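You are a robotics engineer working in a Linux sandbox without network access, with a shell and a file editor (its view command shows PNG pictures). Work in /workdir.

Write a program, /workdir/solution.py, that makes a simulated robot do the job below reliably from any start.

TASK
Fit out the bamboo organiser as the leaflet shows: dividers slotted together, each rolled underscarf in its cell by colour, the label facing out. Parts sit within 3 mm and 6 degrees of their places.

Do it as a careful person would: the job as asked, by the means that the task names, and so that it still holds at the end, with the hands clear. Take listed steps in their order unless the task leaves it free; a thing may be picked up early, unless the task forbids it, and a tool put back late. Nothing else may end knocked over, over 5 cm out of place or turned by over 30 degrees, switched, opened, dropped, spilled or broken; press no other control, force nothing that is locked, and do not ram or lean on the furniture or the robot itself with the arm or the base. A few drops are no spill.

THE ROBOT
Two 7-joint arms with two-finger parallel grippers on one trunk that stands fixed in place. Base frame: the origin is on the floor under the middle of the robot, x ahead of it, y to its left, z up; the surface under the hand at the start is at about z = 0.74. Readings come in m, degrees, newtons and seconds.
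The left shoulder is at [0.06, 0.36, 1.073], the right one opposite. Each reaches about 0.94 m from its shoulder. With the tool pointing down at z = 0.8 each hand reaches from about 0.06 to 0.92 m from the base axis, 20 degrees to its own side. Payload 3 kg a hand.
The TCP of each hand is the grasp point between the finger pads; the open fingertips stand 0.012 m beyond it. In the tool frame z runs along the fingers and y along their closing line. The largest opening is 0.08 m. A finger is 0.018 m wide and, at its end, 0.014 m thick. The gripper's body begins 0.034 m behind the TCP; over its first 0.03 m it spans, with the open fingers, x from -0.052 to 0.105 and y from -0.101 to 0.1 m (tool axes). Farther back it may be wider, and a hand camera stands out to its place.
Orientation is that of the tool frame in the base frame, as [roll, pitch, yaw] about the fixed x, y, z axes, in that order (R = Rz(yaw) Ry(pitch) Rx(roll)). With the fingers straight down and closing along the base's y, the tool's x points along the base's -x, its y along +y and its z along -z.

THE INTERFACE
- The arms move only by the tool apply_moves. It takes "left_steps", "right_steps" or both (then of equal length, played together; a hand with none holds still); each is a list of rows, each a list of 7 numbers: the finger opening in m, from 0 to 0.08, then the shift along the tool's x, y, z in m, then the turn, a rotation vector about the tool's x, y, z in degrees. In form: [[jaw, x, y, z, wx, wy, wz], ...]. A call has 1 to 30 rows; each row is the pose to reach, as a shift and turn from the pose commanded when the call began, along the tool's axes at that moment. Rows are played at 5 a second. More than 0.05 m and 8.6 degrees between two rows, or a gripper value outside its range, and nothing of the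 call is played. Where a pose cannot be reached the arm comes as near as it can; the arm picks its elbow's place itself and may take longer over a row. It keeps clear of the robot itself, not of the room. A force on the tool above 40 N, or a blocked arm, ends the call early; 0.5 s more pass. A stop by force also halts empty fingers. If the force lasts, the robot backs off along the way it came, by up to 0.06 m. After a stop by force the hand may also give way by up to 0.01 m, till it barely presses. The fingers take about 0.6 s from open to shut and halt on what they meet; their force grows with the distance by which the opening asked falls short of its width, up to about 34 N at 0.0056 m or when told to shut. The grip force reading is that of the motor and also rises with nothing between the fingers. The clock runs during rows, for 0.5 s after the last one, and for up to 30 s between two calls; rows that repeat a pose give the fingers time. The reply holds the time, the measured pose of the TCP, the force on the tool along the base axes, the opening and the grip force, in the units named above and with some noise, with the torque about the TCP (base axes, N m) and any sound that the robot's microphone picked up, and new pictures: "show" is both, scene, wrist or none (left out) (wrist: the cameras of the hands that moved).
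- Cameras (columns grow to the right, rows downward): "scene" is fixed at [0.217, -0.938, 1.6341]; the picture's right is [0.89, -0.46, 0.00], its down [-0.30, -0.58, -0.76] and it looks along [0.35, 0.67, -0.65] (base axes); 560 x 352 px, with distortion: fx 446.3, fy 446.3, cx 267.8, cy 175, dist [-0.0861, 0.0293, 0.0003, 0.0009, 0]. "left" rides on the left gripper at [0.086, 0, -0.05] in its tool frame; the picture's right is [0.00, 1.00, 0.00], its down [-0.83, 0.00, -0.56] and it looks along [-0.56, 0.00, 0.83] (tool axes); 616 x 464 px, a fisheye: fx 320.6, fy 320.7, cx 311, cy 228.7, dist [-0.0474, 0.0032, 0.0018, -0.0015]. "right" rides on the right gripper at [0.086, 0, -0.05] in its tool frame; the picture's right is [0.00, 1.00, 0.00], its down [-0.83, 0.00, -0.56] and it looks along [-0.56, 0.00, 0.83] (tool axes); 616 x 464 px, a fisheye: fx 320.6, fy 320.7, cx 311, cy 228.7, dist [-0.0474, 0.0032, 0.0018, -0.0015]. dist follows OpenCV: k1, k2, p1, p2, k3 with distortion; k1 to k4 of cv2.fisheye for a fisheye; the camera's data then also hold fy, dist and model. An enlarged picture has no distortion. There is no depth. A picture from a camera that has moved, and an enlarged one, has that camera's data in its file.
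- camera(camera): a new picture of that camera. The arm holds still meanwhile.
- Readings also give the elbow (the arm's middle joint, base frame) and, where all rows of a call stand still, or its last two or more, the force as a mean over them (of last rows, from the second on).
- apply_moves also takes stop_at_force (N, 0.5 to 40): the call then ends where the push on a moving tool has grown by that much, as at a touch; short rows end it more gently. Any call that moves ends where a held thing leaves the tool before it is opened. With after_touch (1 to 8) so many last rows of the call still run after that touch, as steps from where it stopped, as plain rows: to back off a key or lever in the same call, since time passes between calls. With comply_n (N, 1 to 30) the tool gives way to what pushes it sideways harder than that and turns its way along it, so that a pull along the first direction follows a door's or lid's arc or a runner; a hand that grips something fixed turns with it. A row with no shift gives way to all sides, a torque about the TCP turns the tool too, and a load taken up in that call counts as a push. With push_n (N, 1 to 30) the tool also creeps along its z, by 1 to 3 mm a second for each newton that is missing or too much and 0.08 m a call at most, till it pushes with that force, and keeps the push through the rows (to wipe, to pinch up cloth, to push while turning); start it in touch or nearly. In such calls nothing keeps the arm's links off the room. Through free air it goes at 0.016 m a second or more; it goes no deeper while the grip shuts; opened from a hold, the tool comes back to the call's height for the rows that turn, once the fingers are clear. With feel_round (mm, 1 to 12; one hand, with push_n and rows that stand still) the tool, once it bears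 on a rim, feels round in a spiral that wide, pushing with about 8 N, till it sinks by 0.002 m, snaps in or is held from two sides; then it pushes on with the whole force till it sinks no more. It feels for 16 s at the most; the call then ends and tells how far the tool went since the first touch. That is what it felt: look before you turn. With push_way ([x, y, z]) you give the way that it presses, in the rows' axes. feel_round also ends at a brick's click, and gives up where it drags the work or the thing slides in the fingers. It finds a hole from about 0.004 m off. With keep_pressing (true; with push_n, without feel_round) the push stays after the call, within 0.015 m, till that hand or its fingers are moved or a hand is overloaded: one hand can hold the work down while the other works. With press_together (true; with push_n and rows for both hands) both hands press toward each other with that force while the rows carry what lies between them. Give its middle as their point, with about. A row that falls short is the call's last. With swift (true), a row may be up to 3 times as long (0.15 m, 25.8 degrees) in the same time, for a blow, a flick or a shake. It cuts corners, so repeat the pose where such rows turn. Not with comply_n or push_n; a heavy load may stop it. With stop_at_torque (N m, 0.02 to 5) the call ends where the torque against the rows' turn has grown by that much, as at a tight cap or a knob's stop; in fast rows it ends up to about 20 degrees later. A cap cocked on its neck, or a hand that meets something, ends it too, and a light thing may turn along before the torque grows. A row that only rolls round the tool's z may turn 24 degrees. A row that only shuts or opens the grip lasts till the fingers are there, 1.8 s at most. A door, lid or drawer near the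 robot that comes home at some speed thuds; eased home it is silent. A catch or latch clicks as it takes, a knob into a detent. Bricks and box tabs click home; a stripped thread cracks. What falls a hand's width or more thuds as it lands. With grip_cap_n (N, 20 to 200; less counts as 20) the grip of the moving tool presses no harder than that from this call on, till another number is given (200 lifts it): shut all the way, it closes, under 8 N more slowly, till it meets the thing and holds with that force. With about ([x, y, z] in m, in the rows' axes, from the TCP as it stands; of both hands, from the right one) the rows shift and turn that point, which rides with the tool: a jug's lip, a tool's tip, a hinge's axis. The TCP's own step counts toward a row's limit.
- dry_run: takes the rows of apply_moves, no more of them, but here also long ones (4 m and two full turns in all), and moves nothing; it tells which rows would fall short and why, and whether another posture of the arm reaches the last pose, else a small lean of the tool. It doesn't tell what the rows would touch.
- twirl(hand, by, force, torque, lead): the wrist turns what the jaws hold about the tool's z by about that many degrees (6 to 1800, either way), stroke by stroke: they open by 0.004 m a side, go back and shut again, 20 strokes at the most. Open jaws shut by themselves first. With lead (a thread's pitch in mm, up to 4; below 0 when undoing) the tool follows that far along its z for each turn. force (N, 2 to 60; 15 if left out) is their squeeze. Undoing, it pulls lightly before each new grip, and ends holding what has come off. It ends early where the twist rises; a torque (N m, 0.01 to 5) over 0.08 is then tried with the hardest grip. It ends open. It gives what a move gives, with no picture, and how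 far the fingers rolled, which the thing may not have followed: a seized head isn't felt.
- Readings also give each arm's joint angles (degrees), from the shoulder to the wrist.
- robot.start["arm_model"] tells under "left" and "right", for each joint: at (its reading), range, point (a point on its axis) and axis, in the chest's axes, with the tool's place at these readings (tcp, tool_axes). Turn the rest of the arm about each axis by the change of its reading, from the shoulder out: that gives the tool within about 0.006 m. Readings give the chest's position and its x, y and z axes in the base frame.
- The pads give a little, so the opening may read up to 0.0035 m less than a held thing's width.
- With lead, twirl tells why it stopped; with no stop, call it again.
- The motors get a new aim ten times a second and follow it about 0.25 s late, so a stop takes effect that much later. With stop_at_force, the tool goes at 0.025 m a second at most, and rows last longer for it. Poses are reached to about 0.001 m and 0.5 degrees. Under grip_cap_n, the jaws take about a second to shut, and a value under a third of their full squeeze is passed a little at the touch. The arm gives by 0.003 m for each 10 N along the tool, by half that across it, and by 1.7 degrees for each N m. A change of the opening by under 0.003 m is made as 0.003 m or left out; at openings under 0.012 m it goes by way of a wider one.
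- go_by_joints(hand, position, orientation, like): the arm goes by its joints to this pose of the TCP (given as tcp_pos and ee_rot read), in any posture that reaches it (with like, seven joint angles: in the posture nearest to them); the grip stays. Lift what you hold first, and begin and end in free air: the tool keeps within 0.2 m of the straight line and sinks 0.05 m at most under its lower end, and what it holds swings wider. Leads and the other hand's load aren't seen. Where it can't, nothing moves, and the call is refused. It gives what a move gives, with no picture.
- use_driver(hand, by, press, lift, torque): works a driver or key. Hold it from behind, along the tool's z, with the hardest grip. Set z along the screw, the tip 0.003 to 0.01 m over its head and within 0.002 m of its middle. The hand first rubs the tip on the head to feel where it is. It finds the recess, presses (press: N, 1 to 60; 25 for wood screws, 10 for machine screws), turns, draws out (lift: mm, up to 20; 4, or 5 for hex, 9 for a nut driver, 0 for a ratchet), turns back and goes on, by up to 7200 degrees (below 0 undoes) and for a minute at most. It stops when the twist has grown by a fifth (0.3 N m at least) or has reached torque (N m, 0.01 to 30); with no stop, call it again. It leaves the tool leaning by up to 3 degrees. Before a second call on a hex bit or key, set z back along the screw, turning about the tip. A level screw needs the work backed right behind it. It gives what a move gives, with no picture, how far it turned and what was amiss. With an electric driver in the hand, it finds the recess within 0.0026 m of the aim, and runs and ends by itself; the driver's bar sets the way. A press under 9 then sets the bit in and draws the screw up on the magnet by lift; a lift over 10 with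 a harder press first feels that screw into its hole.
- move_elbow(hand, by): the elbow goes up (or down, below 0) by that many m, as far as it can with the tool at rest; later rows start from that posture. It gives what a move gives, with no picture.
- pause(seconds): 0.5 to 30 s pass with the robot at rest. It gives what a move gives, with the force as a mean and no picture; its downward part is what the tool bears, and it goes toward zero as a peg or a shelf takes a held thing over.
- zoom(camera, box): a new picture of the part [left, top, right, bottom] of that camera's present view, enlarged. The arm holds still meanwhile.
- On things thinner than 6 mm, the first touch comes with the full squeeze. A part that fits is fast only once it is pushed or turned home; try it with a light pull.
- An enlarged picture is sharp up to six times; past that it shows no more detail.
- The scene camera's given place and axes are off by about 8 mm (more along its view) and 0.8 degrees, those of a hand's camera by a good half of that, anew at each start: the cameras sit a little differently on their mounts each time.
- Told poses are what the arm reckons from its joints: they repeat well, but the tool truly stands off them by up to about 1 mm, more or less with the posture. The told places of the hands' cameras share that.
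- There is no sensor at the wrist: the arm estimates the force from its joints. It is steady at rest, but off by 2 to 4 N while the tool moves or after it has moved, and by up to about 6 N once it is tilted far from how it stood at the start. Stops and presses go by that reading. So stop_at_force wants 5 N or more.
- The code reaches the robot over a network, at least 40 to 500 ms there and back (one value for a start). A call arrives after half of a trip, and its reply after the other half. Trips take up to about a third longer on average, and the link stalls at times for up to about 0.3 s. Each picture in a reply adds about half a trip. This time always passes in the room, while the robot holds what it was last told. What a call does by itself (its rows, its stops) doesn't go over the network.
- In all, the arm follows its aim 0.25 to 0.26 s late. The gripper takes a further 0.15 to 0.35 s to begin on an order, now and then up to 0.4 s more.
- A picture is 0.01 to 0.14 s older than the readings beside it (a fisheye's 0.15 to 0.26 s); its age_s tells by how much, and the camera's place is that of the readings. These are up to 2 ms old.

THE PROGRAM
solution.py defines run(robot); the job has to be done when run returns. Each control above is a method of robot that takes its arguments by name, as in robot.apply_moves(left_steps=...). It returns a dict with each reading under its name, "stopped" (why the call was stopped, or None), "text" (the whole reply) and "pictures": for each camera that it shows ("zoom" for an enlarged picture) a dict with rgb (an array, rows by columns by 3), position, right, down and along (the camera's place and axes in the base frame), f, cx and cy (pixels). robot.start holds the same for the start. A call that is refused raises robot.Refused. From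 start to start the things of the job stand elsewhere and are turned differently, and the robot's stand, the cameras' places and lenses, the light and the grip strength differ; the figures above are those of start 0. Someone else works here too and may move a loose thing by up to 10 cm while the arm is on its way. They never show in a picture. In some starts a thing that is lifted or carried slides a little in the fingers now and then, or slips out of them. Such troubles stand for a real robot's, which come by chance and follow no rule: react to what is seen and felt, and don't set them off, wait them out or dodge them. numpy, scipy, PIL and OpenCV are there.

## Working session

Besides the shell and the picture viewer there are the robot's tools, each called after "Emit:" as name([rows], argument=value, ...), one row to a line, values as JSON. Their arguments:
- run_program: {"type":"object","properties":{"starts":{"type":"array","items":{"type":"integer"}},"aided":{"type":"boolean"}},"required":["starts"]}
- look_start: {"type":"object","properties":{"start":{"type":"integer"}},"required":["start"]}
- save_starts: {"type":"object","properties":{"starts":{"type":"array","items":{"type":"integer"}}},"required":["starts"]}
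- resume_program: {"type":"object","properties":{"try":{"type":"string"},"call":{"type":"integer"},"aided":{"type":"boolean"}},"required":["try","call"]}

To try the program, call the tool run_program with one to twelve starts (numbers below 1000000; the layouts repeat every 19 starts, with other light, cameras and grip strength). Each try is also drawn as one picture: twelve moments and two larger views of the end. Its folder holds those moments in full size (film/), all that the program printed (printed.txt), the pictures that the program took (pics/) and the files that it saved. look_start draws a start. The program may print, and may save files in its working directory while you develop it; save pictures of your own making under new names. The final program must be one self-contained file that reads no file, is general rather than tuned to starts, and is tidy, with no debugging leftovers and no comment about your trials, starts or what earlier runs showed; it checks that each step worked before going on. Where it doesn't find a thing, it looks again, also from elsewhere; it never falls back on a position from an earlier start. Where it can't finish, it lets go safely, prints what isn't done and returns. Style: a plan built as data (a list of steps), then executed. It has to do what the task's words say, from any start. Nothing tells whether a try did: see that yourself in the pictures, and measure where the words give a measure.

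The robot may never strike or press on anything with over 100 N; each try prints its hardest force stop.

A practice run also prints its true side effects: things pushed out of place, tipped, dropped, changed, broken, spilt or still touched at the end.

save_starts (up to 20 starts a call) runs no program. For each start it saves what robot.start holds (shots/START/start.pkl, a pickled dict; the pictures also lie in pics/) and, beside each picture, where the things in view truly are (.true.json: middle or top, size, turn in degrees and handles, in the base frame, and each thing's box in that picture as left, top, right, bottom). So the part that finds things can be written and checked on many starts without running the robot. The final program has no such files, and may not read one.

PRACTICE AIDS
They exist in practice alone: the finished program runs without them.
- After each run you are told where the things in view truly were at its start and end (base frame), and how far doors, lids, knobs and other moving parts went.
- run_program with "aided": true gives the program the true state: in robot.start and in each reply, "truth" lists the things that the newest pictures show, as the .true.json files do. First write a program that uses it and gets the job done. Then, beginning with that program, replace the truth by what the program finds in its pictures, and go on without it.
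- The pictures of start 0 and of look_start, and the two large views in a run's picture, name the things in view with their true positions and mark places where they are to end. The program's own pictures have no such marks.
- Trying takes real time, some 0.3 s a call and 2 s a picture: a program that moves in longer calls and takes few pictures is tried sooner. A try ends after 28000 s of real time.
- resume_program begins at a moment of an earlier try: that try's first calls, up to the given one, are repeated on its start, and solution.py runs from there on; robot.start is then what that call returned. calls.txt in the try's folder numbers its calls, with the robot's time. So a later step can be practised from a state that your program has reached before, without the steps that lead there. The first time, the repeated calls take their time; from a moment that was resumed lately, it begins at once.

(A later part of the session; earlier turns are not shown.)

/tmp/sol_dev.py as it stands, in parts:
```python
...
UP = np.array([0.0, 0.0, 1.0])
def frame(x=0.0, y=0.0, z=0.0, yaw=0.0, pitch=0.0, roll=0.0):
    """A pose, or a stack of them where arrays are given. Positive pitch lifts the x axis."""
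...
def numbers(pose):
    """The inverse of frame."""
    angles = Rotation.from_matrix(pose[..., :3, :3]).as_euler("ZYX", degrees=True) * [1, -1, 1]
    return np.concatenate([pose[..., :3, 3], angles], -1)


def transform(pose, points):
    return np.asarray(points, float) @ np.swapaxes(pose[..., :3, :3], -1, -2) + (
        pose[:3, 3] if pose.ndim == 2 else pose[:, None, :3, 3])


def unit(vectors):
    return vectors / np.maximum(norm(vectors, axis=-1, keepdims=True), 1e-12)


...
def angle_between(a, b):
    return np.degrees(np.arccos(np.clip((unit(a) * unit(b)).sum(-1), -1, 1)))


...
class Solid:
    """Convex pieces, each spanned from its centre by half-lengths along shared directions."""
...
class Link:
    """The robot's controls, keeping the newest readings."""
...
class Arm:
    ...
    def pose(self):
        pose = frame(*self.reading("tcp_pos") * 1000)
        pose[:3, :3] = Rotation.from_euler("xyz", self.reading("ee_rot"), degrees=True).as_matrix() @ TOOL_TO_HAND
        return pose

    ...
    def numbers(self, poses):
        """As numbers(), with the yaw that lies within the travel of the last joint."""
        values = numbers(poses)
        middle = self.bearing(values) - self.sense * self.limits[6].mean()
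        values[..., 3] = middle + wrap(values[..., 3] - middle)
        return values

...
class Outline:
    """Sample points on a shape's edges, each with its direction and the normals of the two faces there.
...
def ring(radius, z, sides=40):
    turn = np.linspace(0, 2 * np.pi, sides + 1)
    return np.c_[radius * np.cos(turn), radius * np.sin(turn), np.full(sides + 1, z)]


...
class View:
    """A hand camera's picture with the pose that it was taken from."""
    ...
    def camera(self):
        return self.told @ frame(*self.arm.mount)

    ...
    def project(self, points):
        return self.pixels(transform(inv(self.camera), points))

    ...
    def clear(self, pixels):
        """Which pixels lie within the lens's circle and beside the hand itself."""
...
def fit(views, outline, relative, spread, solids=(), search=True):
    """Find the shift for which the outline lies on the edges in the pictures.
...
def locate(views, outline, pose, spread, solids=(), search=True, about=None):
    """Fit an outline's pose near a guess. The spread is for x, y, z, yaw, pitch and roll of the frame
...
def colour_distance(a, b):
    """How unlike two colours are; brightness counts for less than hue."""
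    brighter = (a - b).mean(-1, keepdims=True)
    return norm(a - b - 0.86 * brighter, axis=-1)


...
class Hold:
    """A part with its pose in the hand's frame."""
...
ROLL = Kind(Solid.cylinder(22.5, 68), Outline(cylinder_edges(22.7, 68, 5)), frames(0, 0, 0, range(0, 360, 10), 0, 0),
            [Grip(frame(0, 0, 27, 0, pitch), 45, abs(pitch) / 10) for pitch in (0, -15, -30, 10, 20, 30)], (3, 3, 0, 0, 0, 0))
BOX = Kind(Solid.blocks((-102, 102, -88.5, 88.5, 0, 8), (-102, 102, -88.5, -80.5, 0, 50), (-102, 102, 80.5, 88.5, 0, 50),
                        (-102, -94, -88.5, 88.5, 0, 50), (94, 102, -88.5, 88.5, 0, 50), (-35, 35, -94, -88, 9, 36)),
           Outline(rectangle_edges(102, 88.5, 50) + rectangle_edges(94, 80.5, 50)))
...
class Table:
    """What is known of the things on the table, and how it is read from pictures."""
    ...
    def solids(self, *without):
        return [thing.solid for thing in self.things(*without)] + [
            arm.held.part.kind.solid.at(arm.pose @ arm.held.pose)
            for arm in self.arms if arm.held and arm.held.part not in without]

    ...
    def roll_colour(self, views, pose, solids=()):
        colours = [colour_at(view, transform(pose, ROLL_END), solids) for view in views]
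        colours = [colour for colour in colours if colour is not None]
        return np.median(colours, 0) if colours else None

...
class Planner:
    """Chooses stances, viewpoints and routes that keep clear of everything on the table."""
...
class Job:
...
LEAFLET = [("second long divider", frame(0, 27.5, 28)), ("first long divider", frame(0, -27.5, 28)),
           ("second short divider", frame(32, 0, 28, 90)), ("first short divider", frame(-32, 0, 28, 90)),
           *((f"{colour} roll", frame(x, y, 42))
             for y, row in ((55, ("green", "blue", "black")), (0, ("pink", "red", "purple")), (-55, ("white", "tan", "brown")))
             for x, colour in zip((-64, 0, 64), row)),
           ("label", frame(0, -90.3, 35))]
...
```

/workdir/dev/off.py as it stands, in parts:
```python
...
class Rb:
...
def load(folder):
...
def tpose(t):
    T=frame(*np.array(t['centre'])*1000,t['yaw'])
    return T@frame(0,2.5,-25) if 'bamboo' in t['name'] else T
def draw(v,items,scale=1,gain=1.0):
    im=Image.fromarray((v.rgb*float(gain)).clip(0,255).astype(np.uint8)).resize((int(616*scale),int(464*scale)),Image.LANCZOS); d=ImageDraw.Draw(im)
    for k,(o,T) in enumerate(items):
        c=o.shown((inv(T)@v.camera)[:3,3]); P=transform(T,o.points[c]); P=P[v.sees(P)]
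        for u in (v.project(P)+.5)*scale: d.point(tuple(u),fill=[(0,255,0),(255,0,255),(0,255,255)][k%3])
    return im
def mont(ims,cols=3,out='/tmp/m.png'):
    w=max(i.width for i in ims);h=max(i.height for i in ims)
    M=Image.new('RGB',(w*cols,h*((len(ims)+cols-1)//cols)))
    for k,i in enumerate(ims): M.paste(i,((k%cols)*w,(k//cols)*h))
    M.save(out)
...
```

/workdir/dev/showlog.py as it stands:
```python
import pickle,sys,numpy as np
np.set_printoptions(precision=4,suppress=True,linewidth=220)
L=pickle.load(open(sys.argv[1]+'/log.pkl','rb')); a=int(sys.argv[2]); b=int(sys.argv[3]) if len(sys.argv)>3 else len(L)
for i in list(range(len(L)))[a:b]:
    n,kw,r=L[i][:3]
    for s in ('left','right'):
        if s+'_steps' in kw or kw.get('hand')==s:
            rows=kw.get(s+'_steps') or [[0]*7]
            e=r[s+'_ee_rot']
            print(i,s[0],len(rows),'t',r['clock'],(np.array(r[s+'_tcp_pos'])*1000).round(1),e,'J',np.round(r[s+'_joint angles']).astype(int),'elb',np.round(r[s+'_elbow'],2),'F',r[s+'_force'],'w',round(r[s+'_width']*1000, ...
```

```bash
cd /workdir && cat > dev/hold.py <<'E'
# believed pose of held part against truth at each picture
from off import *
def word(n): return 'rolled' if 'roll' in n else 'long' if 'long' in n else 'short divider' if 'short' in n else 'label'
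for f in sys.argv[1:]:
    L=pickle.load(open(f+'/log.pkl','rb')); print(f)
    rb=Rb(); rb.start=L[0][2]; link=Link(rb); A={s:Arm(link,s) for s in('left','right')}
    last=None
    for i,(n,kw,r,st) in enumerate(L):
        if 'left_tcp_pos' in r: link.readings=r
        if not r.get('pictures') or not st or i+1>=len(L): continue
        nx=L[i+1][3]
        for s in A:
            h=st['arms'][s][4]
            if h and s in r['pictures']:
                c=[t for t in r['truth'] if word(h[0]) in t['name']]
                if not c: continue
                P=A[s].pose@h[1]; t=min(c,key=lambda t:norm(np.array(t['centre'])*1000-P[:3,3]))
                d=transform(inv(A[s].pose),np.array(t['centre'])*1000)
                h2=nx['arms'][s][4]
                e=d-h[1][:3,3]; e2=d-h2[1][:3,3] if h2 else e
                if abs(e).max()>1.6 or abs(e2).max()>1.6 or t['tilt']>1: print(' ',i,h[0],'true-believed',e.round(1),'after fit',e2.round(1),'tilt',t['tilt'],'believed tilt',round(angle_between(P[:3,2],UP),1))
E
python dev/hold.py runs/013_*; python dev/showlog.py runs/013_start0 66 78 | cut -c1-230
```

```text
runs/013_start0
  66 second short divider true-believed [-0.2  0.  -5.2] after fit [-0.2  0.  -5.2] tilt 0 believed tilt 0.1
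  68 second short divider true-believed [ 0.  -0.3 -5.2] after fit [ 0.  -0.3 -5.2] tilt 0 believed tilt 0.1
  70 second short divider true-believed [ 0.1  0.4 -5.4] after fit [ 0.1  0.4 -5.4] tilt 0 believed tilt 0.3
  72 second short divider true-believed [ 0.  -0.6 -5.9] after fit [ 0.  -0.6 -5.9] tilt 1 believed tilt 0.2
  74 second short divider true-believed [ 0.1 -0.4 -5.2] after fit [ 0.1 -0.4 -5.2] tilt 1 believed tilt 0.2
  76 second short divider true-believed [-0.3 -0.6 -5.7] after fit [-0.3 -0.6 -5.7] tilt 0 believed tilt 0.3
  78 second short divider true-believed [ 0.   0.2 -6. ] after fit [ 0.   0.2 -6. ] tilt 1 believed tilt 0.4
  80 second short divider true-believed [-0.   0.3 -5.9] after fit [-0.   0.3 -5.9] tilt 0 believed tilt 0.3
  82 second short divider true-believed [ 0.3  0.5 -5.7] after fit [ 0.3  0.5 -5.7] tilt 0 believed tilt 0.2
  84 second short divider true-believed [-0.2 -0.3 -5.3] after fit [-0.2 -0.3 -5.3] tilt 1 believed tilt 0.2
  86 second short divider true-believed [-0.5  0.  -5. ] after fit [-0.5  0.  -5. ] tilt 1 believed tilt 0.2
  88 second short divider true-believed [-0.3  0.1 -5.5] after fit [-0.3  0.1 -5.5] tilt 0 believed tilt 0.3
  90 second short divider true-believed [-0.1 -0.4 -6.1] after fit [-0.1 -0.4 -6.1] tilt 1 believed tilt 0.2
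  92 second short divider true-believed [ 0.   0.4 -5.4] after fit [ 0.   0.4 -5.4] tilt 0 believed tilt 0.3
  94 second short divider true-believed [ 0.3 -0.4 -5.8] after fit [ 0.3 -0.4 -5.8] tilt 1 believed tilt 0.2
  96 second short divider true-believed [-0.  -0.3 -6. ] after fit [-0.  -0.3 -6. ] tilt 1 believed tilt 0.1
  98 second short divider true-believed [ 0.1  0.2 -6. ] after fit [ 0.1  0.2 -6. ] tilt 1 believed tilt 0.1
  100 second short divider true-believed [-0.4 -0.4 -5.6] after fit [-0.4 -0.4 -5.6] tilt 0 believed tilt 0.7
  102 second short divider true-believed [ 0.1 -0.3 -5.4] after fit [ 0.1 -0.3 -5.4] tilt 1 believed tilt 0.3
  131 green roll true-believed [-1.7  0.8 -0.8] after fit [-0.4  1.  -3.4] tilt 0 believed tilt 0.4
  143 blue roll true-believed [-1.   0.2 -0.3] after fit [ 0.1  0.5 -3.3] tilt 0 believed tilt 0.2
  154 black roll true-believed [-2.   0.8  0.5] after fit [-1.5  0.9 -0. ] tilt 0 believed tilt 0.2
  165 pink roll true-believed [-1.2  0.2  0.4] after fit [ 0.1  0.4 -1.6] tilt 1 believed tilt 0.2
  176 red roll true-believed [-1.6  0.5 -0.2] after fit [-0.   0.8 -2.6] tilt 0 believed tilt 0.3
  199 white roll true-believed [-1.6  0.3  0.1] after fit [-1.   0.6 -1.3] tilt 0 believed tilt 0.1
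  225 label true-believed [ 2.2 -0.3 -4.4] after fit [ 2.2 -0.3 -4.4] tilt 6 believed tilt 0.4
  227 label true-believed [ 1.5 -0.5 -4.4] after fit [ 1.5 -0.5 -4.4] tilt 5 believed tilt 0.6
  229 label true-believed [ 0.1 -0.2 -2. ] after fit [ 0.1 -0.2 -2. ] tilt 3 believed tilt 0.4
  231 label true-believed [ 0.4 -0.6 -2.9] after fit [ 0.4 -0.6 -2.9] tilt 2 believed tilt 0.1
  233 label true-believed [ 0.7 -0.1 -2.8] after fit [ 0.7 -0.1 -2.8] tilt 2 believed tilt 0.1
runs/013_start2
  90 green roll true-believed [1.4 0.1 0.2] after fit [ 2.2 -0.2 -1.7] tilt 0 believed tilt 0.3
  102 blue roll true-believed [ 1.4  0.2 -0.2] after fit [ 1.7 -0.5 -0.7] tilt 0 believed tilt 0.2
  126 black roll true-believed [ 2.4 -0.2 -0.3] after fit [ 2.1 -0.7  0. ] tilt 0 believed tilt 0.0
  150 pink roll true-believed [ 1.7  0.3 -0.1] after fit [ 1.1 -0.3  0.3] tilt 0 believed tilt 0.4
  161 red roll true-believed [ 1.4 -0.1 -0.3] after fit [ 1.7 -0.5 -0.3] tilt 0 believed tilt 0.3
  174 purple roll true-believed [ 1.7 -0.1 -0.3] after fit [ 0.9 -0.3  0.4] tilt 0 believed tilt 0.0
  186 white roll true-believed [ 1.7 -0.   0.5] after fit [ 1.5 -0.4  0.7] tilt 0 believed tilt 0.2
  197 tan roll true-believed [ 1.3  0.8 -0.3] after fit [1.9 0.2 0.8] tilt 0 believed tilt 0.3
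runs/013_start3
  138 red roll true-believed [1.8 0.  0.2] after fit [ 1.2 -0.2  1. ] tilt 0 believed tilt 0.2
  183 tan roll true-believed [ 0.6 -0.5  1.5] after fit [ 0.6 -0.5  1.5] tilt 2 believed tilt 0.3
  185 tan roll true-believed [ 0.7 -0.5  1.5] after fit [ 0.7 -0.5  1.5] tilt 2 believed tilt 0.3
  187 tan roll true-believed [ 0.7 -0.4  1.3] after fit [ 0.7 -0.5  1.2] tilt 2 believed tilt 0.2
  189 tan roll true-believed [ 0.9 -0.2  1.1] after fit [ 0.9 -0.2  1.1] tilt 2 believed tilt 0.1
  191 tan roll true-believed [0.5 0.2 1.1] after fit [0.4 0.3 1.1] tilt 2 believed tilt 0.4
  193 tan roll true-believed [ 0.4 -0.2  1.4] after fit [ 0.4 -0.2  1.4] tilt 2 believed tilt 0.0
  195 tan roll true-believed [ 1.3 -0.6  0.6] after fit [ 1.3 -0.6  0.6] tilt 2 believed tilt 0.0
runs/013_start4
  90 green roll true-believed [ 1.2 -0.5  0.5] after fit [ 1.8 -0.1 -0.1] tilt 0 believed tilt 0.3
  214 label true-believed [ 1.8  0.4 -0.3] after fit [ 1.8  0.4 -0.3] tilt 0 believed tilt 0.3
  220 label true-believed [ 1.8  0.5 -0.2] after fit [ 1.8  0.5 -0.2] tilt 1 believed tilt 0.2
66 l 1 t 143.2 [618.5  78.2 865.9] [-179.6, -0.2, 73.1] J [ 11  30  17 110 -13  42 -72] elb [0.28 0.29 1.31] F [1.7, 0.6, 0.4] w 3.1  PIC  
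67 l 5 t 145.0 [619.   77.1 830.5] [-179.6, -0.2, 73.1] J [ 12  34  16 109 -14  39 -71] elb [0.29 0.29 1.29] F [0.2, 0.7, -2.0] w 3.1    
68 l 1 t 145.9 [618.9  77.3 829.9] [-179.6, -0.2, 73.1] J [ 12  34  16 109 -14  39 -71] elb [0.29 0.29 1.29] F [0.9, 0.4, -1.5] w 3.1  PIC  
69 l 18 t 150.3 [619.2  78.6 788.1] [-179.7, 0.2, 72.7] J [ 12  39  15 108 -16  35 -70] elb [0.31 0.28 1.27] F [0.5, -1.5, -0.4] w 3.1 G  stopped in row 18 (left hand): the force on the tool changed by as muc 
70 l 1 t 151.2 [619.2  78.7 788.1] [-179.7, 0.2, 72.7] J [ 12  39  15 108 -16  35 -70] elb [0.31 0.28 1.27] F [0.1, -1.4, -0.4] w 3.1  PIC  
71 l 6 t 153.1 [618.9  77.1 829.6] [-179.8, -0.3, 73.2] J [ 11  34  16 109 -15  39 -70] elb [0.29 0.29 1.29] F [1.4, 0.8, -1.1] w 3.1    
72 l 1 t 154.0 [619.1  77.2 829.6] [-179.8, -0.3, 73.2] J [ 11  34  16 109 -15  38 -70] elb [0.29 0.29 1.29] F [1.5, 0.8, -1.1] w 3.1  PIC  
73 l 1 t 155.0 [619.2  77.7 830.4] [-179.8, -0.3, 72.7] J [ 11  34  16 109 -15  39 -71] elb [0.29 0.29 1.29] F [2.2, 1.0, -0.8] w 3.1    
74 l 1 t 155.9 [618.9  77.4 829.9] [-179.8, -0.3, 72.7] J [ 11  34  16 109 -15  39 -71] elb [0.29 0.29 1.29] F [1.9, 1.3, -0.8] w 3.1  PIC  
75 l 18 t 160.3 [619.1  78.1 788.4] [-179.7, 0.2, 73.2] J [ 12  39  15 108 -16  35 -70] elb [0.31 0.29 1.27] F [0.0, 0.7, 1.0] w 3.1 G  stopped in row 18 (left hand): the force on the tool changed by as muc 
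76 l 1 t 161.2 [619.1  78.1 788.4] [-179.7, 0.2, 73.2] J [ 12  39  15 108 -16  35 -70] elb [0.31 0.29 1.27] F [0.1, 0.6, 0.8] w 3.1  PIC  
77 l 6 t 163.1 [618.3  77.3 829.7] [-179.4, -0.4, 73.2] J [ 11  34  16 109 -15  39 -70] elb [0.3  0.29 1.29] F [-1.2, 0.3, -1.7] w 3.1    
```

```bash
cd /workdir && cat > dev/judge.py <<'E'
# errors of the parts against their places, from the newest truth in an aided log
from off import *
def errors(things):
    box=tpose([t for t in things if 'bamboo' in t['name']][0]); out=[]
    for name,place in LEAFLET:
        w='rolled' if 'roll' in name else 'long' if 'long' in name else 'short divider' if 'short' in name else 'label'
        c=[t for t in things if w in t['name']]; G=box@place
        if not c: out.append((name,None)); continue
        t=min(c,key=lambda t:norm(np.array(t['centre'])*1000-G[:3,3]))
        out.append((name,transform(inv(box),np.array(t['centre'])*1000)-place[:3,3],t.get('tilt',0)))
    return out
if __name__=='__main__':
  for f in sys.argv[1:]:
    L=pickle.load(open(f+'/log.pkl','rb'))
    T=[e[2]['truth'] for e in L if e[2].get('truth') and e[2].get('pictures')]
    T=max(T[-3:][::-1],key=len)
    print(f,' '.join('%s %s'%(e[0].split()[-2 if 'roll' in e[0] else 0][:3],'-' if e[1] is None else '%.1f,%.1f'%tuple(e[1][:2])+('!' if norm(e[1])>2.4 else '')) for e in errors(T)))
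E
python dev/judge.py runs/013_*; python dev/showlog.py runs/013_start3 180 188 | cut -c1-230; python dev/showlog.py runs/013_start0 202 205 | cut -c1-230
```

```text
runs/013_start0 sec 0.1,0.4 fir 0.3,0.0 sec -0.3,-0.1 fir -0.2,0.2 gre -0.4,-0.8 blu -1.1,0.7 bla 0.1,-0.3 pin -0.2,-1.2 red -0.9,0.4 pur -0.0,0.3 whi 0.7,-0.3 tan -0.9,55.4! bro 0.2,-0.0 lab 0.7,0.2
runs/013_start2 sec 0.0,0.5 fir -0.3,0.9 sec -0.6,1.0 fir 0.3,0.4 gre 2.2,1.4! blu 2.0,1.2 bla 1.7,-0.4 pin -0.1,2.7! red -0.5,1.1 pur -0.0,0.1 whi 0.1,1.0 tan -0.1,0.8 bro 1.1,0.5 lab -0.4,1.3
runs/013_start3 sec 0.5,1.0 fir -0.3,1.2 sec 0.3,0.4 fir 0.2,0.9 gre -0.2,1.7 blu 1.0,0.5 bla 0.8,0.9 pin -0.0,2.1 red 0.0,1.6 pur 0.3,0.1 whi -0.3,0.4 tan -1.0,-1.3 bro 0.5,0.6 lab 0.9,1.5
runs/013_start4 sec 0.5,0.8 fir 0.3,1.2 sec 0.7,0.7 fir -0.0,1.4 gre 1.1,0.4 blu 1.2,1.0 bla -1.7,2.2! pin -1.0,1.3 red -0.5,-0.3 pur 0.5,-0.0 whi 0.7,1.3 tan -0.2,2.1 bro 1.5,1.1 lab 1.0,1.0
180 r 27 t 412.4 [654.4   3.2 828. ] [-179.8, -1.3, -174.2] J [26 44  6 90 -5 48 28] elb [ 0.31 -0.23  1.24] F [0.6, -0.3, 2.7] w 44.5 G  stopped in row 23 (right hand): the force on the tool changed by as mu 
181 r 1 t 413.3 [654.3   3.3 828.1] [-179.8, -1.3, -174.2] J [26 44  6 90 -5 48 28] elb [ 0.31 -0.23  1.24] F [0.8, -0.1, 2.2] w 44.5  PIC  
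182 r 8 t 415.6 [653.2   3.3 884.2] [-179.6, -1.9, -174.2] J [26 39  6 90 -4 54 28] elb [ 0.29 -0.24  1.27] F [-0.6, 0.3, -0.7] w 44.5    
183 r 1 t 416.5 [653.2   3.2 884.2] [-179.6, -1.9, -174.2] J [26 39  6 90 -4 54 28] elb [ 0.29 -0.24  1.27] F [-0.7, 0.4, -0.6] w 44.5  PIC  
184 r 27 t 422.0 [652.1   2.9 827.2] [180.0, -1.8, -174.5] J [26 44  6 90 -5 48 28] elb [ 0.31 -0.23  1.24] F [-1.5, -0.6, 1.1] w 44.5 G  stopped in row 23 (right hand): the force on the tool changed by as mu 
185 r 1 t 422.8 [652.1   3.  827.2] [180.0, -1.7, -174.5] J [26 44  6 90 -5 48 28] elb [ 0.31 -0.23  1.24] F [-1.4, -0.5, 1.2] w 44.5  PIC  
186 r 8 t 425.1 [652.3   3.3 884.9] [-179.5, -2.0, -174.6] J [26 39  6 90 -4 54 28] elb [ 0.29 -0.24  1.27] F [-0.7, 0.9, -0.5] w 44.5    
187 r 1 t 426.1 [652.2   3.2 884.4] [-179.5, -2.0, -174.6] J [26 39  6 90 -4 54 28] elb [ 0.29 -0.24  1.27] F [-0.7, 0.9, -0.4] w 44.5  PIC  
202 r 6 t 427.4 [722.6  94.7 854.4] [179.8, 10.1, -126.8] J [ 18  61  26  63 -24  52 -10] elb [ 0.35 -0.23  1.16] F [-1.7, -0.9, -2.3] w 53.8    
203 r 1 t 428.3 [722.6  94.7 854.8] [179.8, 10.1, -126.8] J [ 18  61  26  63 -24  52 -10] elb [ 0.35 -0.23  1.16] F [-1.6, -1.0, -2.1] w 53.8  PIC  
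204 r 15 t 432.8 [ 438.9 -358.2 1181.2] [-179.7, 0.2, 179.7] J [-16 -34  13 134   7  79  -6] elb [-0.04 -0.31  1.38] F [0.2, 0.2, -2.4] w 60.8    
```

```bash
cd /workdir && sed -i 's/frame(0,2.5,-25)/frame(0,3.0,-25)/' dev/off.py && cat > dev/unsure.py <<'E'
import pickle,sys
for f in sys.argv[1:]:
    L=pickle.load(open(f+'/log.pkl','rb')); prev={}
    for i,e in enumerate(L):
        if not e[3]: continue
        for n,(p,su,h) in e[3]['things'].items():
            if prev.get(n) and not su: print(f,i-1,n,'unsure at',e[3]['step'])
            prev[n]=su
E
python dev/unsure.py runs/013_*
```

```text
runs/013_start0 109 second short divider unsure at fit the first short divider
runs/013_start2 222 tan roll unsure at fit the label
runs/013_start3 149 red roll unsure at fit the purple roll
runs/013_start3 200 tan roll unsure at fit the brown roll
runs/013_start3 222 white roll unsure at fit the label
runs/013_start4 168 red roll unsure at fit the purple roll
```

```bash
cd /workdir && cat >> dev/off.py <<'E'
def at(folder,i,_c={}):
    """Job state and view of log entry i."""
    if folder not in _c: _c.clear(); _c[folder]=pickle.load(open(folder+'/log.pkl','rb'))
    L=_c[folder]; rb=Rb(); rb.start=L[0][2]
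    st=L[i][3]
    job=Job.__new__(Job); link=Link(rb); job.left,job.right=job.arms=Arm(link,'left'),Arm(link,'right'); T=job.table=Table(job.arms); job.planner=Planner(T); job.views=[]
    by={t.name:t for t in [T.box,T.rack,*T.parts.values()]}
    for n,(p,su,h) in st['things'].items(): by[n].pose,by[n].sure,by[n].home=p,su,by.get(h)
    T.fixtures=[Solid(*f) for f in st['fix']]
    for a in job.arms:
        a.mount,a.tint,a.elbow_limit,a.jaw,h=st['arms'][a.side]; a.held=h and Hold(by[h[0]],h[1],h[2])
    r=L[i][2]; link.readings=r; v=None
    for a in job.arms:
        if a.side in r.get('pictures',{}):
            v=View(r['pictures'][a.side],a); v.rgb=r['pictures'][a.side]['rgb']; v.truth=r.get('truth'); v.i=i
    return job,v
def pics(folder):
    L=pickle.load(open(folder+'/log.pkl','rb'))
    return [i for i,e in enumerate(L) if i and e[2].get('pictures')]
E
cat > dev/t20.py <<'E'
from off import *
ims=[]
for f,i,n in(('013_start3',149,'red roll'),('013_start4',168,'red roll'),('013_start2',222,'tan roll'),('013_start3',222,'white roll')):
    job,v=at('/workdir/runs/'+f,i); T=job.table; r=T.parts[n]
    c=T.roll_colour([v],r.pose,T.solids(r)); print(c,T.colours[r],colour_distance(c,T.colours[r]),v.arm.tint)
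    im=draw(v,[(ROLL.outline,r.pose)],1,1.3); ims.append(im)
mont(ims,2)
E
python dev/t20.py
```

```text
[-0.55 -1.33 -1.31] [ 0.18 -0.38 -0.36] 0.27872089799324573 [4.53 4.39 4.37]
[-0.62 -1.38 -1.33] [ 0.18 -0.38 -0.36] 0.26824918695521566 [4.77 4.58 4.56]
[-0.57 -0.62 -0.91] [0.4  0.39 0.18] 0.26276751374518975 [4.65 4.44 4.41]
[-0.48 -0.44 -0.49] [0.49 0.61 0.56] 0.25725499836557475 [4.89 4.79 4.75]
```

View /tmp/m.png

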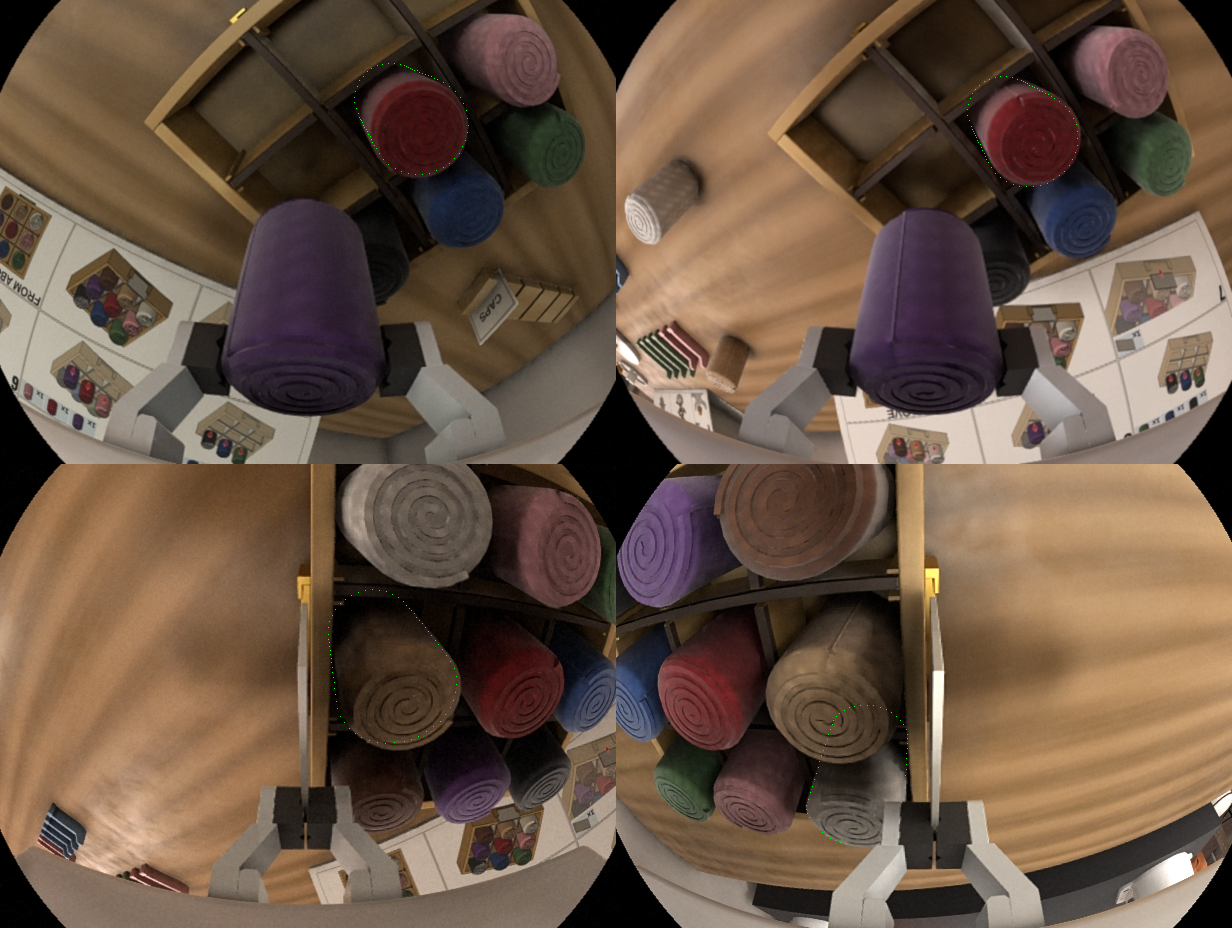

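```bash
cd /workdir && cat > dev/t21.py <<'E'
from off import *
for f in sys.argv[1:]:
    P=pics(f); L=pickle.load(open(f+'/log.pkl','rb')); print(f)
    job,_=at(f,P[-1]); T=job.table
    rows=[]
    for i in P:
        st=L[i][3]
        if i+1<len(L) and 'roll' in (st['step'] or '') and st['things'][st['step'][8:]][2]=='box':
            n=st['step'][8:]; nx=L[i+1][3]; tr=L[i][2]['truth']
            side=[s for s in L[i][2]['pictures']][0]
            B=nx['things']['box'][0]; R=nx['things'][n][0]
            tb=tpose([t for t in tr if 'bamboo' in t['name']][0])
            t=min([t for t in tr if 'rolled' in t['name']],key=lambda t:norm(np.array(t['centre'])*1000-R[:3,3]))
            pl=dict(LEAFLET)[n][:3,3]
            a=(inv(B)@R)[:3,3]-pl; b=transform(inv(tb),np.array(t['centre'])*1000)-pl
            print(' ',side[0],n,'seen',a[:2].round(1),'true',b[:2].round(1),'diff',(a-b)[:2].round(1),'box err',numbers(inv(tb)@B)[:4].round(1))
    for s in('left','right'):
        arm=getattr(job,s); vs=[]
        for i in P:
            if s in L[i][2]['pictures'] and L[i][3]['step'] and 'label' not in L[i][3]['step']:
                job.left.link.readings=L[i][2]; v=View(L[i][2]['pictures'][s],arm)
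                if norm(v.camera[:2,3]-T.box.pose[:2,3])<200: vs.append(v)
        m0=arm.mount.copy(); box=T.box.pose
        for k in range(2):
            mount=arm.mount
            res=fit(vs,BOX.outline,lambda shift,view: inv(view.told@frame(*mount+shift[:6]))@box@frame(*shift[6:]),3*np.array([2,2,2,.4,.4,.4,1.5,1.5,.3,.7]),search=False)
            box,arm.mount=box@frame(*res.shift[6:]),mount+res.shift[:6]
        print(s,len(vs),m0,arm.mount-m0,round(res.support,2),numbers(box)[:4])
E
python dev/t21.py runs/013_start[024]
```

```text
runs/013_start0
  r green roll seen [-0.4 -1.2] true [-0.4 -1.3] diff [-0.   0.1] box err [-1.4 -0.5  0.9  0. ]
  r blue roll seen [-0.5  0.3] true [-1.1  0.2] diff [0.6 0.1] box err [-1.1 -0.2  1.2  0. ]
  r black roll seen [1.1 1.3] true [ 0.1 -0.8] diff [1. 2.] box err [-1.  -0.4  0.7  0.1]
  r pink roll seen [-0.7 -1.7] true [-0.2 -1.7] diff [-0.5 -0. ] box err [-0.7 -0.3  1.   0.1]
  r red roll seen [-0.1  1.2] true [-0.9 -0.1] diff [0.8 1.3] box err [-0.9 -0.6  1.   0.1]
  r purple roll seen [1.1 0.9] true [-0.  -0.2] diff [1.1 1.1] box err [-0.9 -0.7  0.6  0. ]
  r white roll seen [0.8 0.3] true [ 0.7 -0.8] diff [0.2 1.1] box err [-1.1 -0.9  1.2  0.4]
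  l brown roll seen [ 0.5 -0.8] true [ 0.2 -0.5] diff [ 0.3 -0.3] box err [ 0.4 -0.5  0.9  0.1]
left 34 [ 7.63 -0.22 -2.47  0.19 -0.12 -0.57] [0.44 0.25 0.08 0.02 0.19 0.09] 0.83 [648.8   66.77 739.98 162.92]
right 20 [ 1.4   2.47 -5.34 -0.13 -0.49  0.39] [ 0.33 -1.42  1.09 -0.11  0.   -0.16] 0.78 [649.73  66.52 739.58 163.15]
runs/013_start2
  l green roll seen [0.6 0.8] true [2.2 0.9] diff [-1.6 -0.1] box err [-0.5 -0.2 -0.5 -0.3]
  l blue roll seen [-0.3  0. ] true [2.  0.7] diff [-2.3 -0.7] box err [-0.8  0.  -0.3 -0.3]
  l black roll seen [-0.3 -0.6] true [ 1.7 -0.9] diff [-2.   0.4] box err [-0.6 -0.2 -0.6 -0.3]
  r pink roll seen [-0.3 -0.3] true [-0.1  2.2] diff [-0.2 -2.5] box err [-0.2 -0.7 -1.2 -0.4]
  r red roll seen [-0.5  0.5] true [-0.5  0.6] diff [ 0. -0.] box err [-0.2 -1.1 -1.3 -0.3]
  l purple roll seen [-0.5  0.3] true [-0.8 -1. ] diff [0.3 1.3] box err [-0.6 -0.6 -0.7 -0.2]
  r white roll seen [-0.2 -0.3] true [0.1 0.5] diff [-0.4 -0.8] box err [-0.3 -1.  -0.7 -0.3]
  r tan roll seen [-0.4 -1.7] true [-0.1  0.3] diff [-0.4 -1.9] box err [-0.4  0.3 -0.9 -0.4]
  l brown roll seen [-0.1 -0.7] true [ 1.1 -0. ] diff [-1.2 -0.7] box err [-1.  -0.2 -0.4 -0.3]
left 26 [  1.93  -0.54 -12.1    0.22  -0.25   0.34] [-0.15  0.21  0.26 -0.02 -0.02  0.06] 0.81 [711.43 112.5  739.35 -41.29]
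right 11 [-4.1  -1.46 -3.02 -0.48  0.01 -0.13] [-0.54  0.17  0.64  0.21 -0.05  0.12] 0.75 [711.66 111.7  737.87 -41.55]
runs/013_start4
  l green roll seen [-0.2 -1.2] true [ 1.1 -0.1] diff [-1.3 -1.1] box err [ 0.1 -1.  -1.2  0.2]
  l blue roll seen [ 0.2 -0.3] true [1.2 0.5] diff [-1.  -0.8] box err [-0.2 -0.7 -1.2  0.3]
  r black roll seen [-0.7  0.1] true [-1.7  1.7] diff [ 1.  -1.6] box err [ 0.1 -0.2 -0.4  0.1]
  l pink roll seen [0.4 1.2] true [-1.   0.8] diff [1.4 0.3] box err [-0.3 -0.6 -1.1  0.3]
  r red roll seen [ 0.5 -1.5] true [-0.5 -0.8] diff [ 1.  -0.7] box err [ 0.4 -0.4 -0.3  0.2]
  l purple roll seen [-0.2 -0.4] true [ 0.5 -0.5] diff [-0.7  0.2] box err [-0.3 -1.  -0.8  0.3]
  l white roll seen [2.1 1.3] true [0.7 0.8] diff [1.3 0.5] box err [-1.4 -1.2 -0.6  0.3]
  r tan roll seen [-0.7  0.9] true [-0.2  1.6] diff [-0.5 -0.6] box err [ 0.2 -0.5 -0.3  0. ]
  l brown roll seen [0.5 0.1] true [1.5 0.6] diff [-1.  -0.6] box err [-0.5 -1.  -0.7  0.2]
left 29 [ 0.09  0.09  2.01  0.03 -0.11  0.1 ] [0.57 0.51 0.03 0.03 0.11 0.11] 0.84 [709.28 126.8  738.91 -75.82]
right 9 [ 0.69  1.46  7.19 -0.2   0.24 -0.35] [ 0.13 -0.46  0.2   0.11  0.05 -0.05] 0.75 [709.28 126.23 739.64 -76.06]
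```

```bash
cd /workdir && cat > dev/t22.py <<'E'
from off import *
ims=[]
for f,names in(('/workdir/runs/013_start2',('blue roll','pink roll','tan roll')),('/workdir/runs/013_start0',('black roll','red roll','purple roll'))):
    L=pickle.load(open(f+'/log.pkl','rb'))
    for i in pics(f):
        st=L[i][3]; n=(st['step'] or '')[8:]
        if n in names and st['things'][n][2]=='box':
            job,v=at(f,i); nx=L[i+1][3]; B=nx['things']['box'][0]; R=nx['things'][n][0]; tr=v.truth
            tb=tpose([t for t in tr if 'bamboo' in t['name']][0])
            t=min([t for t in tr if 'rolled' in t['name']],key=lambda t:norm(np.array(t['centre'])*1000-R[:3,3]))
            Rt=B@inv(tb)@tpose(t)
            im=draw(v,[(ROLL.outline,R),(ROLL.outline,Rt),(BOX.outline,B)],3.5,1.8); c=v.project(R[:3,3]+[0,0,20])*3.5
            ims.append(im.crop((c[0]-300,c[1]-280,c[0]+300,c[1]+280)))
mont(ims,3)
E
python dev/t22.py
```

```text
(no output)
```

View /tmp/m.png

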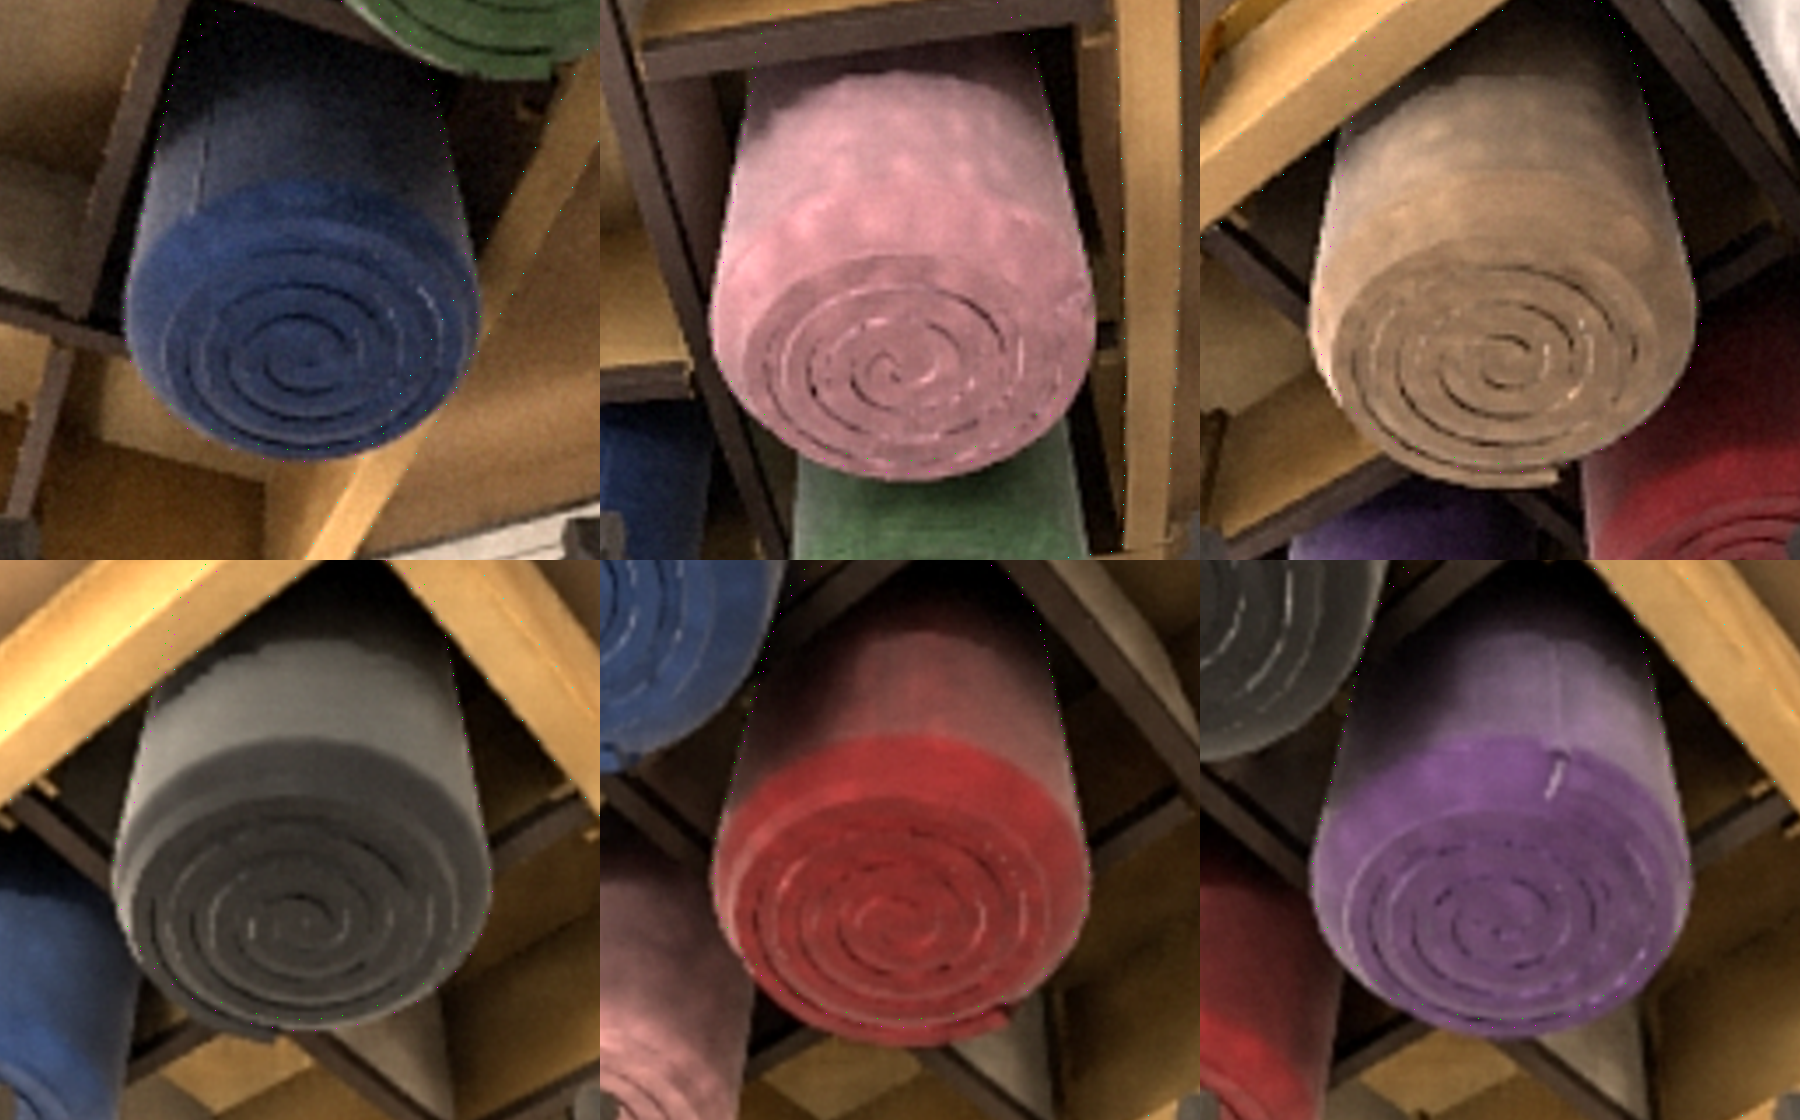

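```bash
cd /workdir && cat > dev/t23.py <<'E'
from off import *
def cyl(radius,drop,inset,top,crease,drop2,inset2):
    corners=ring(1,0); facets,edges=unit(corners[1:]+corners[:-1]),[]
    for a,b,out,fo in zip(corners,corners[1:],facets,np.roll(facets,-1,0)):
        for end,d,ins,tp,cr in((UP,drop,inset,top,crease),(-UP,drop2,inset2,True,False)):
            sh,t,slope=end*(34-d),end*34,unit(out*d+end*ins)
            edges.append((radius*a+sh,radius*b+sh,out,slope,cr))
            if tp: edges.append(((radius-ins)*a+t,(radius-ins)*b+t,slope,end,False))
        edges.append((radius*b-UP*(34-drop2),radius*b+UP*(34-drop),out,fo,False))
    return Outline(edges)
data=[]
for f in sorted(glob.glob('/workdir/runs/013_*')):
    L=pickle.load(open(f+'/log.pkl','rb'))
    for i in pics(f):
        st=L[i][3]; n=(st['step'] or '')[8:]
        if 'roll' not in n or any(a[4] for a in st['arms'].values()): continue
        job,v=at(f,i); T=job.table; r=T.parts[n]; tr=v.truth
        t=min([t for t in tr if 'rolled' in t['name']],key=lambda t:norm(np.array(t['centre'])*1000-r.pose[:3,3]))
        P=frame(*np.array(t['centre'])*1000); inbox=r.home is T.box
        if inbox:
            B=L[i+1][3]['things']['box'][0]; tb=tpose([t for t in tr if 'bamboo' in t['name']][0]); P=frame(*(B@inv(tb)@P)[:3,3])
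        data.append((f[-1]+v.arm.side[0],inbox,v,P,T.solids(r),t['yaw']))
def ev(name,o):
    out=[]
    for inbox in(False,True):
        E=[];K=[];S=[]
        for k,ib,v,P,so,yaw in data:
            if ib!=inbox: continue
            p,res=locate([v],o,frame(1,-1,0)@P,(2.5,2.5,0.3,0,0,0),so); E.append((v.hand[:3,:3].T@(p-P)[:3,3])[:2]); K.append(k); S.append(res.support)
        E=np.array(E);K=np.array(K); m={k:E[K==k].mean(0) for k in sorted(set(K))}
        out.append('mean %s sd %s within %s sup %.2f/%.2f'%(E.mean(0).round(1),E.std(0).round(2),(E-[m[k] for k in K]).std(0).round(2),np.mean(S),min(S)))
    print(name,' | '.join(out),flush=True)
if __name__=='__main__':
  for a in [(22.7,5,5,True,False,5,5),(22.7,5,5,False,False,5,5),(22.7,5,5,False,True,5,5),(22.5,5,4,False,True,5,4),(22.5,6,4,False,True,6,4),(22.5,7,4,False,True,7,4),(22.5,6,4,True,True,6,4),(22.5,6,3,False,True,6,3)]: ev(a,cyl(*a))
E
python dev/t23.py
```

```text
(22.7, 5, 5, True, False, 5, 5) mean [-0.6 -0.2] sd [1.15 0.61] within [0.51 0.38] sup 0.71/0.53 | mean [-0.6  0.2] sd [1.   0.48] within [0.9  0.42] sup 0.66/0.35
(22.7, 5, 5, False, False, 5, 5) mean [-0.5 -0.2] sd [1.08 0.56] within [0.51 0.35] sup 0.74/0.53 | mean [-1.2  0. ] sd [0.95 0.43] within [0.88 0.38] sup 0.71/0.49
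(22.7, 5, 5, False, True, 5, 5) mean [-0.6 -0.2] sd [1.11 0.52] within [0.44 0.36] sup 0.70/0.46 | mean [-0.7  0.1] sd [0.81 0.44] within [0.63 0.38] sup 0.59/0.43
(22.5, 5, 4, False, True, 5, 4) mean [-0.8 -0.2] sd [1.13 0.64] within [0.46 0.43] sup 0.63/0.49 | mean [-0.9  0.1] sd [0.92 0.57] within [0.71 0.51] sup 0.57/0.32
(22.5, 6, 4, False, True, 6, 4) mean [-0.9 -0.2] sd [1.02 0.59] within [0.45 0.41] sup 0.62/0.37 | mean [-1.2  0. ] sd [1.37 0.54] within [1.24 0.5 ] sup 0.56/0.30
(22.5, 7, 4, False, True, 7, 4) mean [-1.4 -0.2] sd [0.93 0.6 ] within [0.6  0.43] sup 0.58/0.38 | mean [-2.1  0. ] sd [1.23 0.44] within [1.01 0.35] sup 0.60/0.37
(22.5, 6, 4, True, True, 6, 4) mean [-0.9 -0.2] sd [1.04 0.64] within [0.47 0.47] sup 0.60/0.40 | mean [-0.7  0.1] sd [1.13 0.52] within [1.08 0.43] sup 0.55/0.28
(22.5, 6, 3, False, True, 6, 3) mean [-0.9 -0.2] sd [1.01 0.66] within [0.4  0.46] sup 0.62/0.37 | mean [-1.4  0. ] sd [1.18 0.53] within [0.99 0.41] sup 0.59/0.32
```

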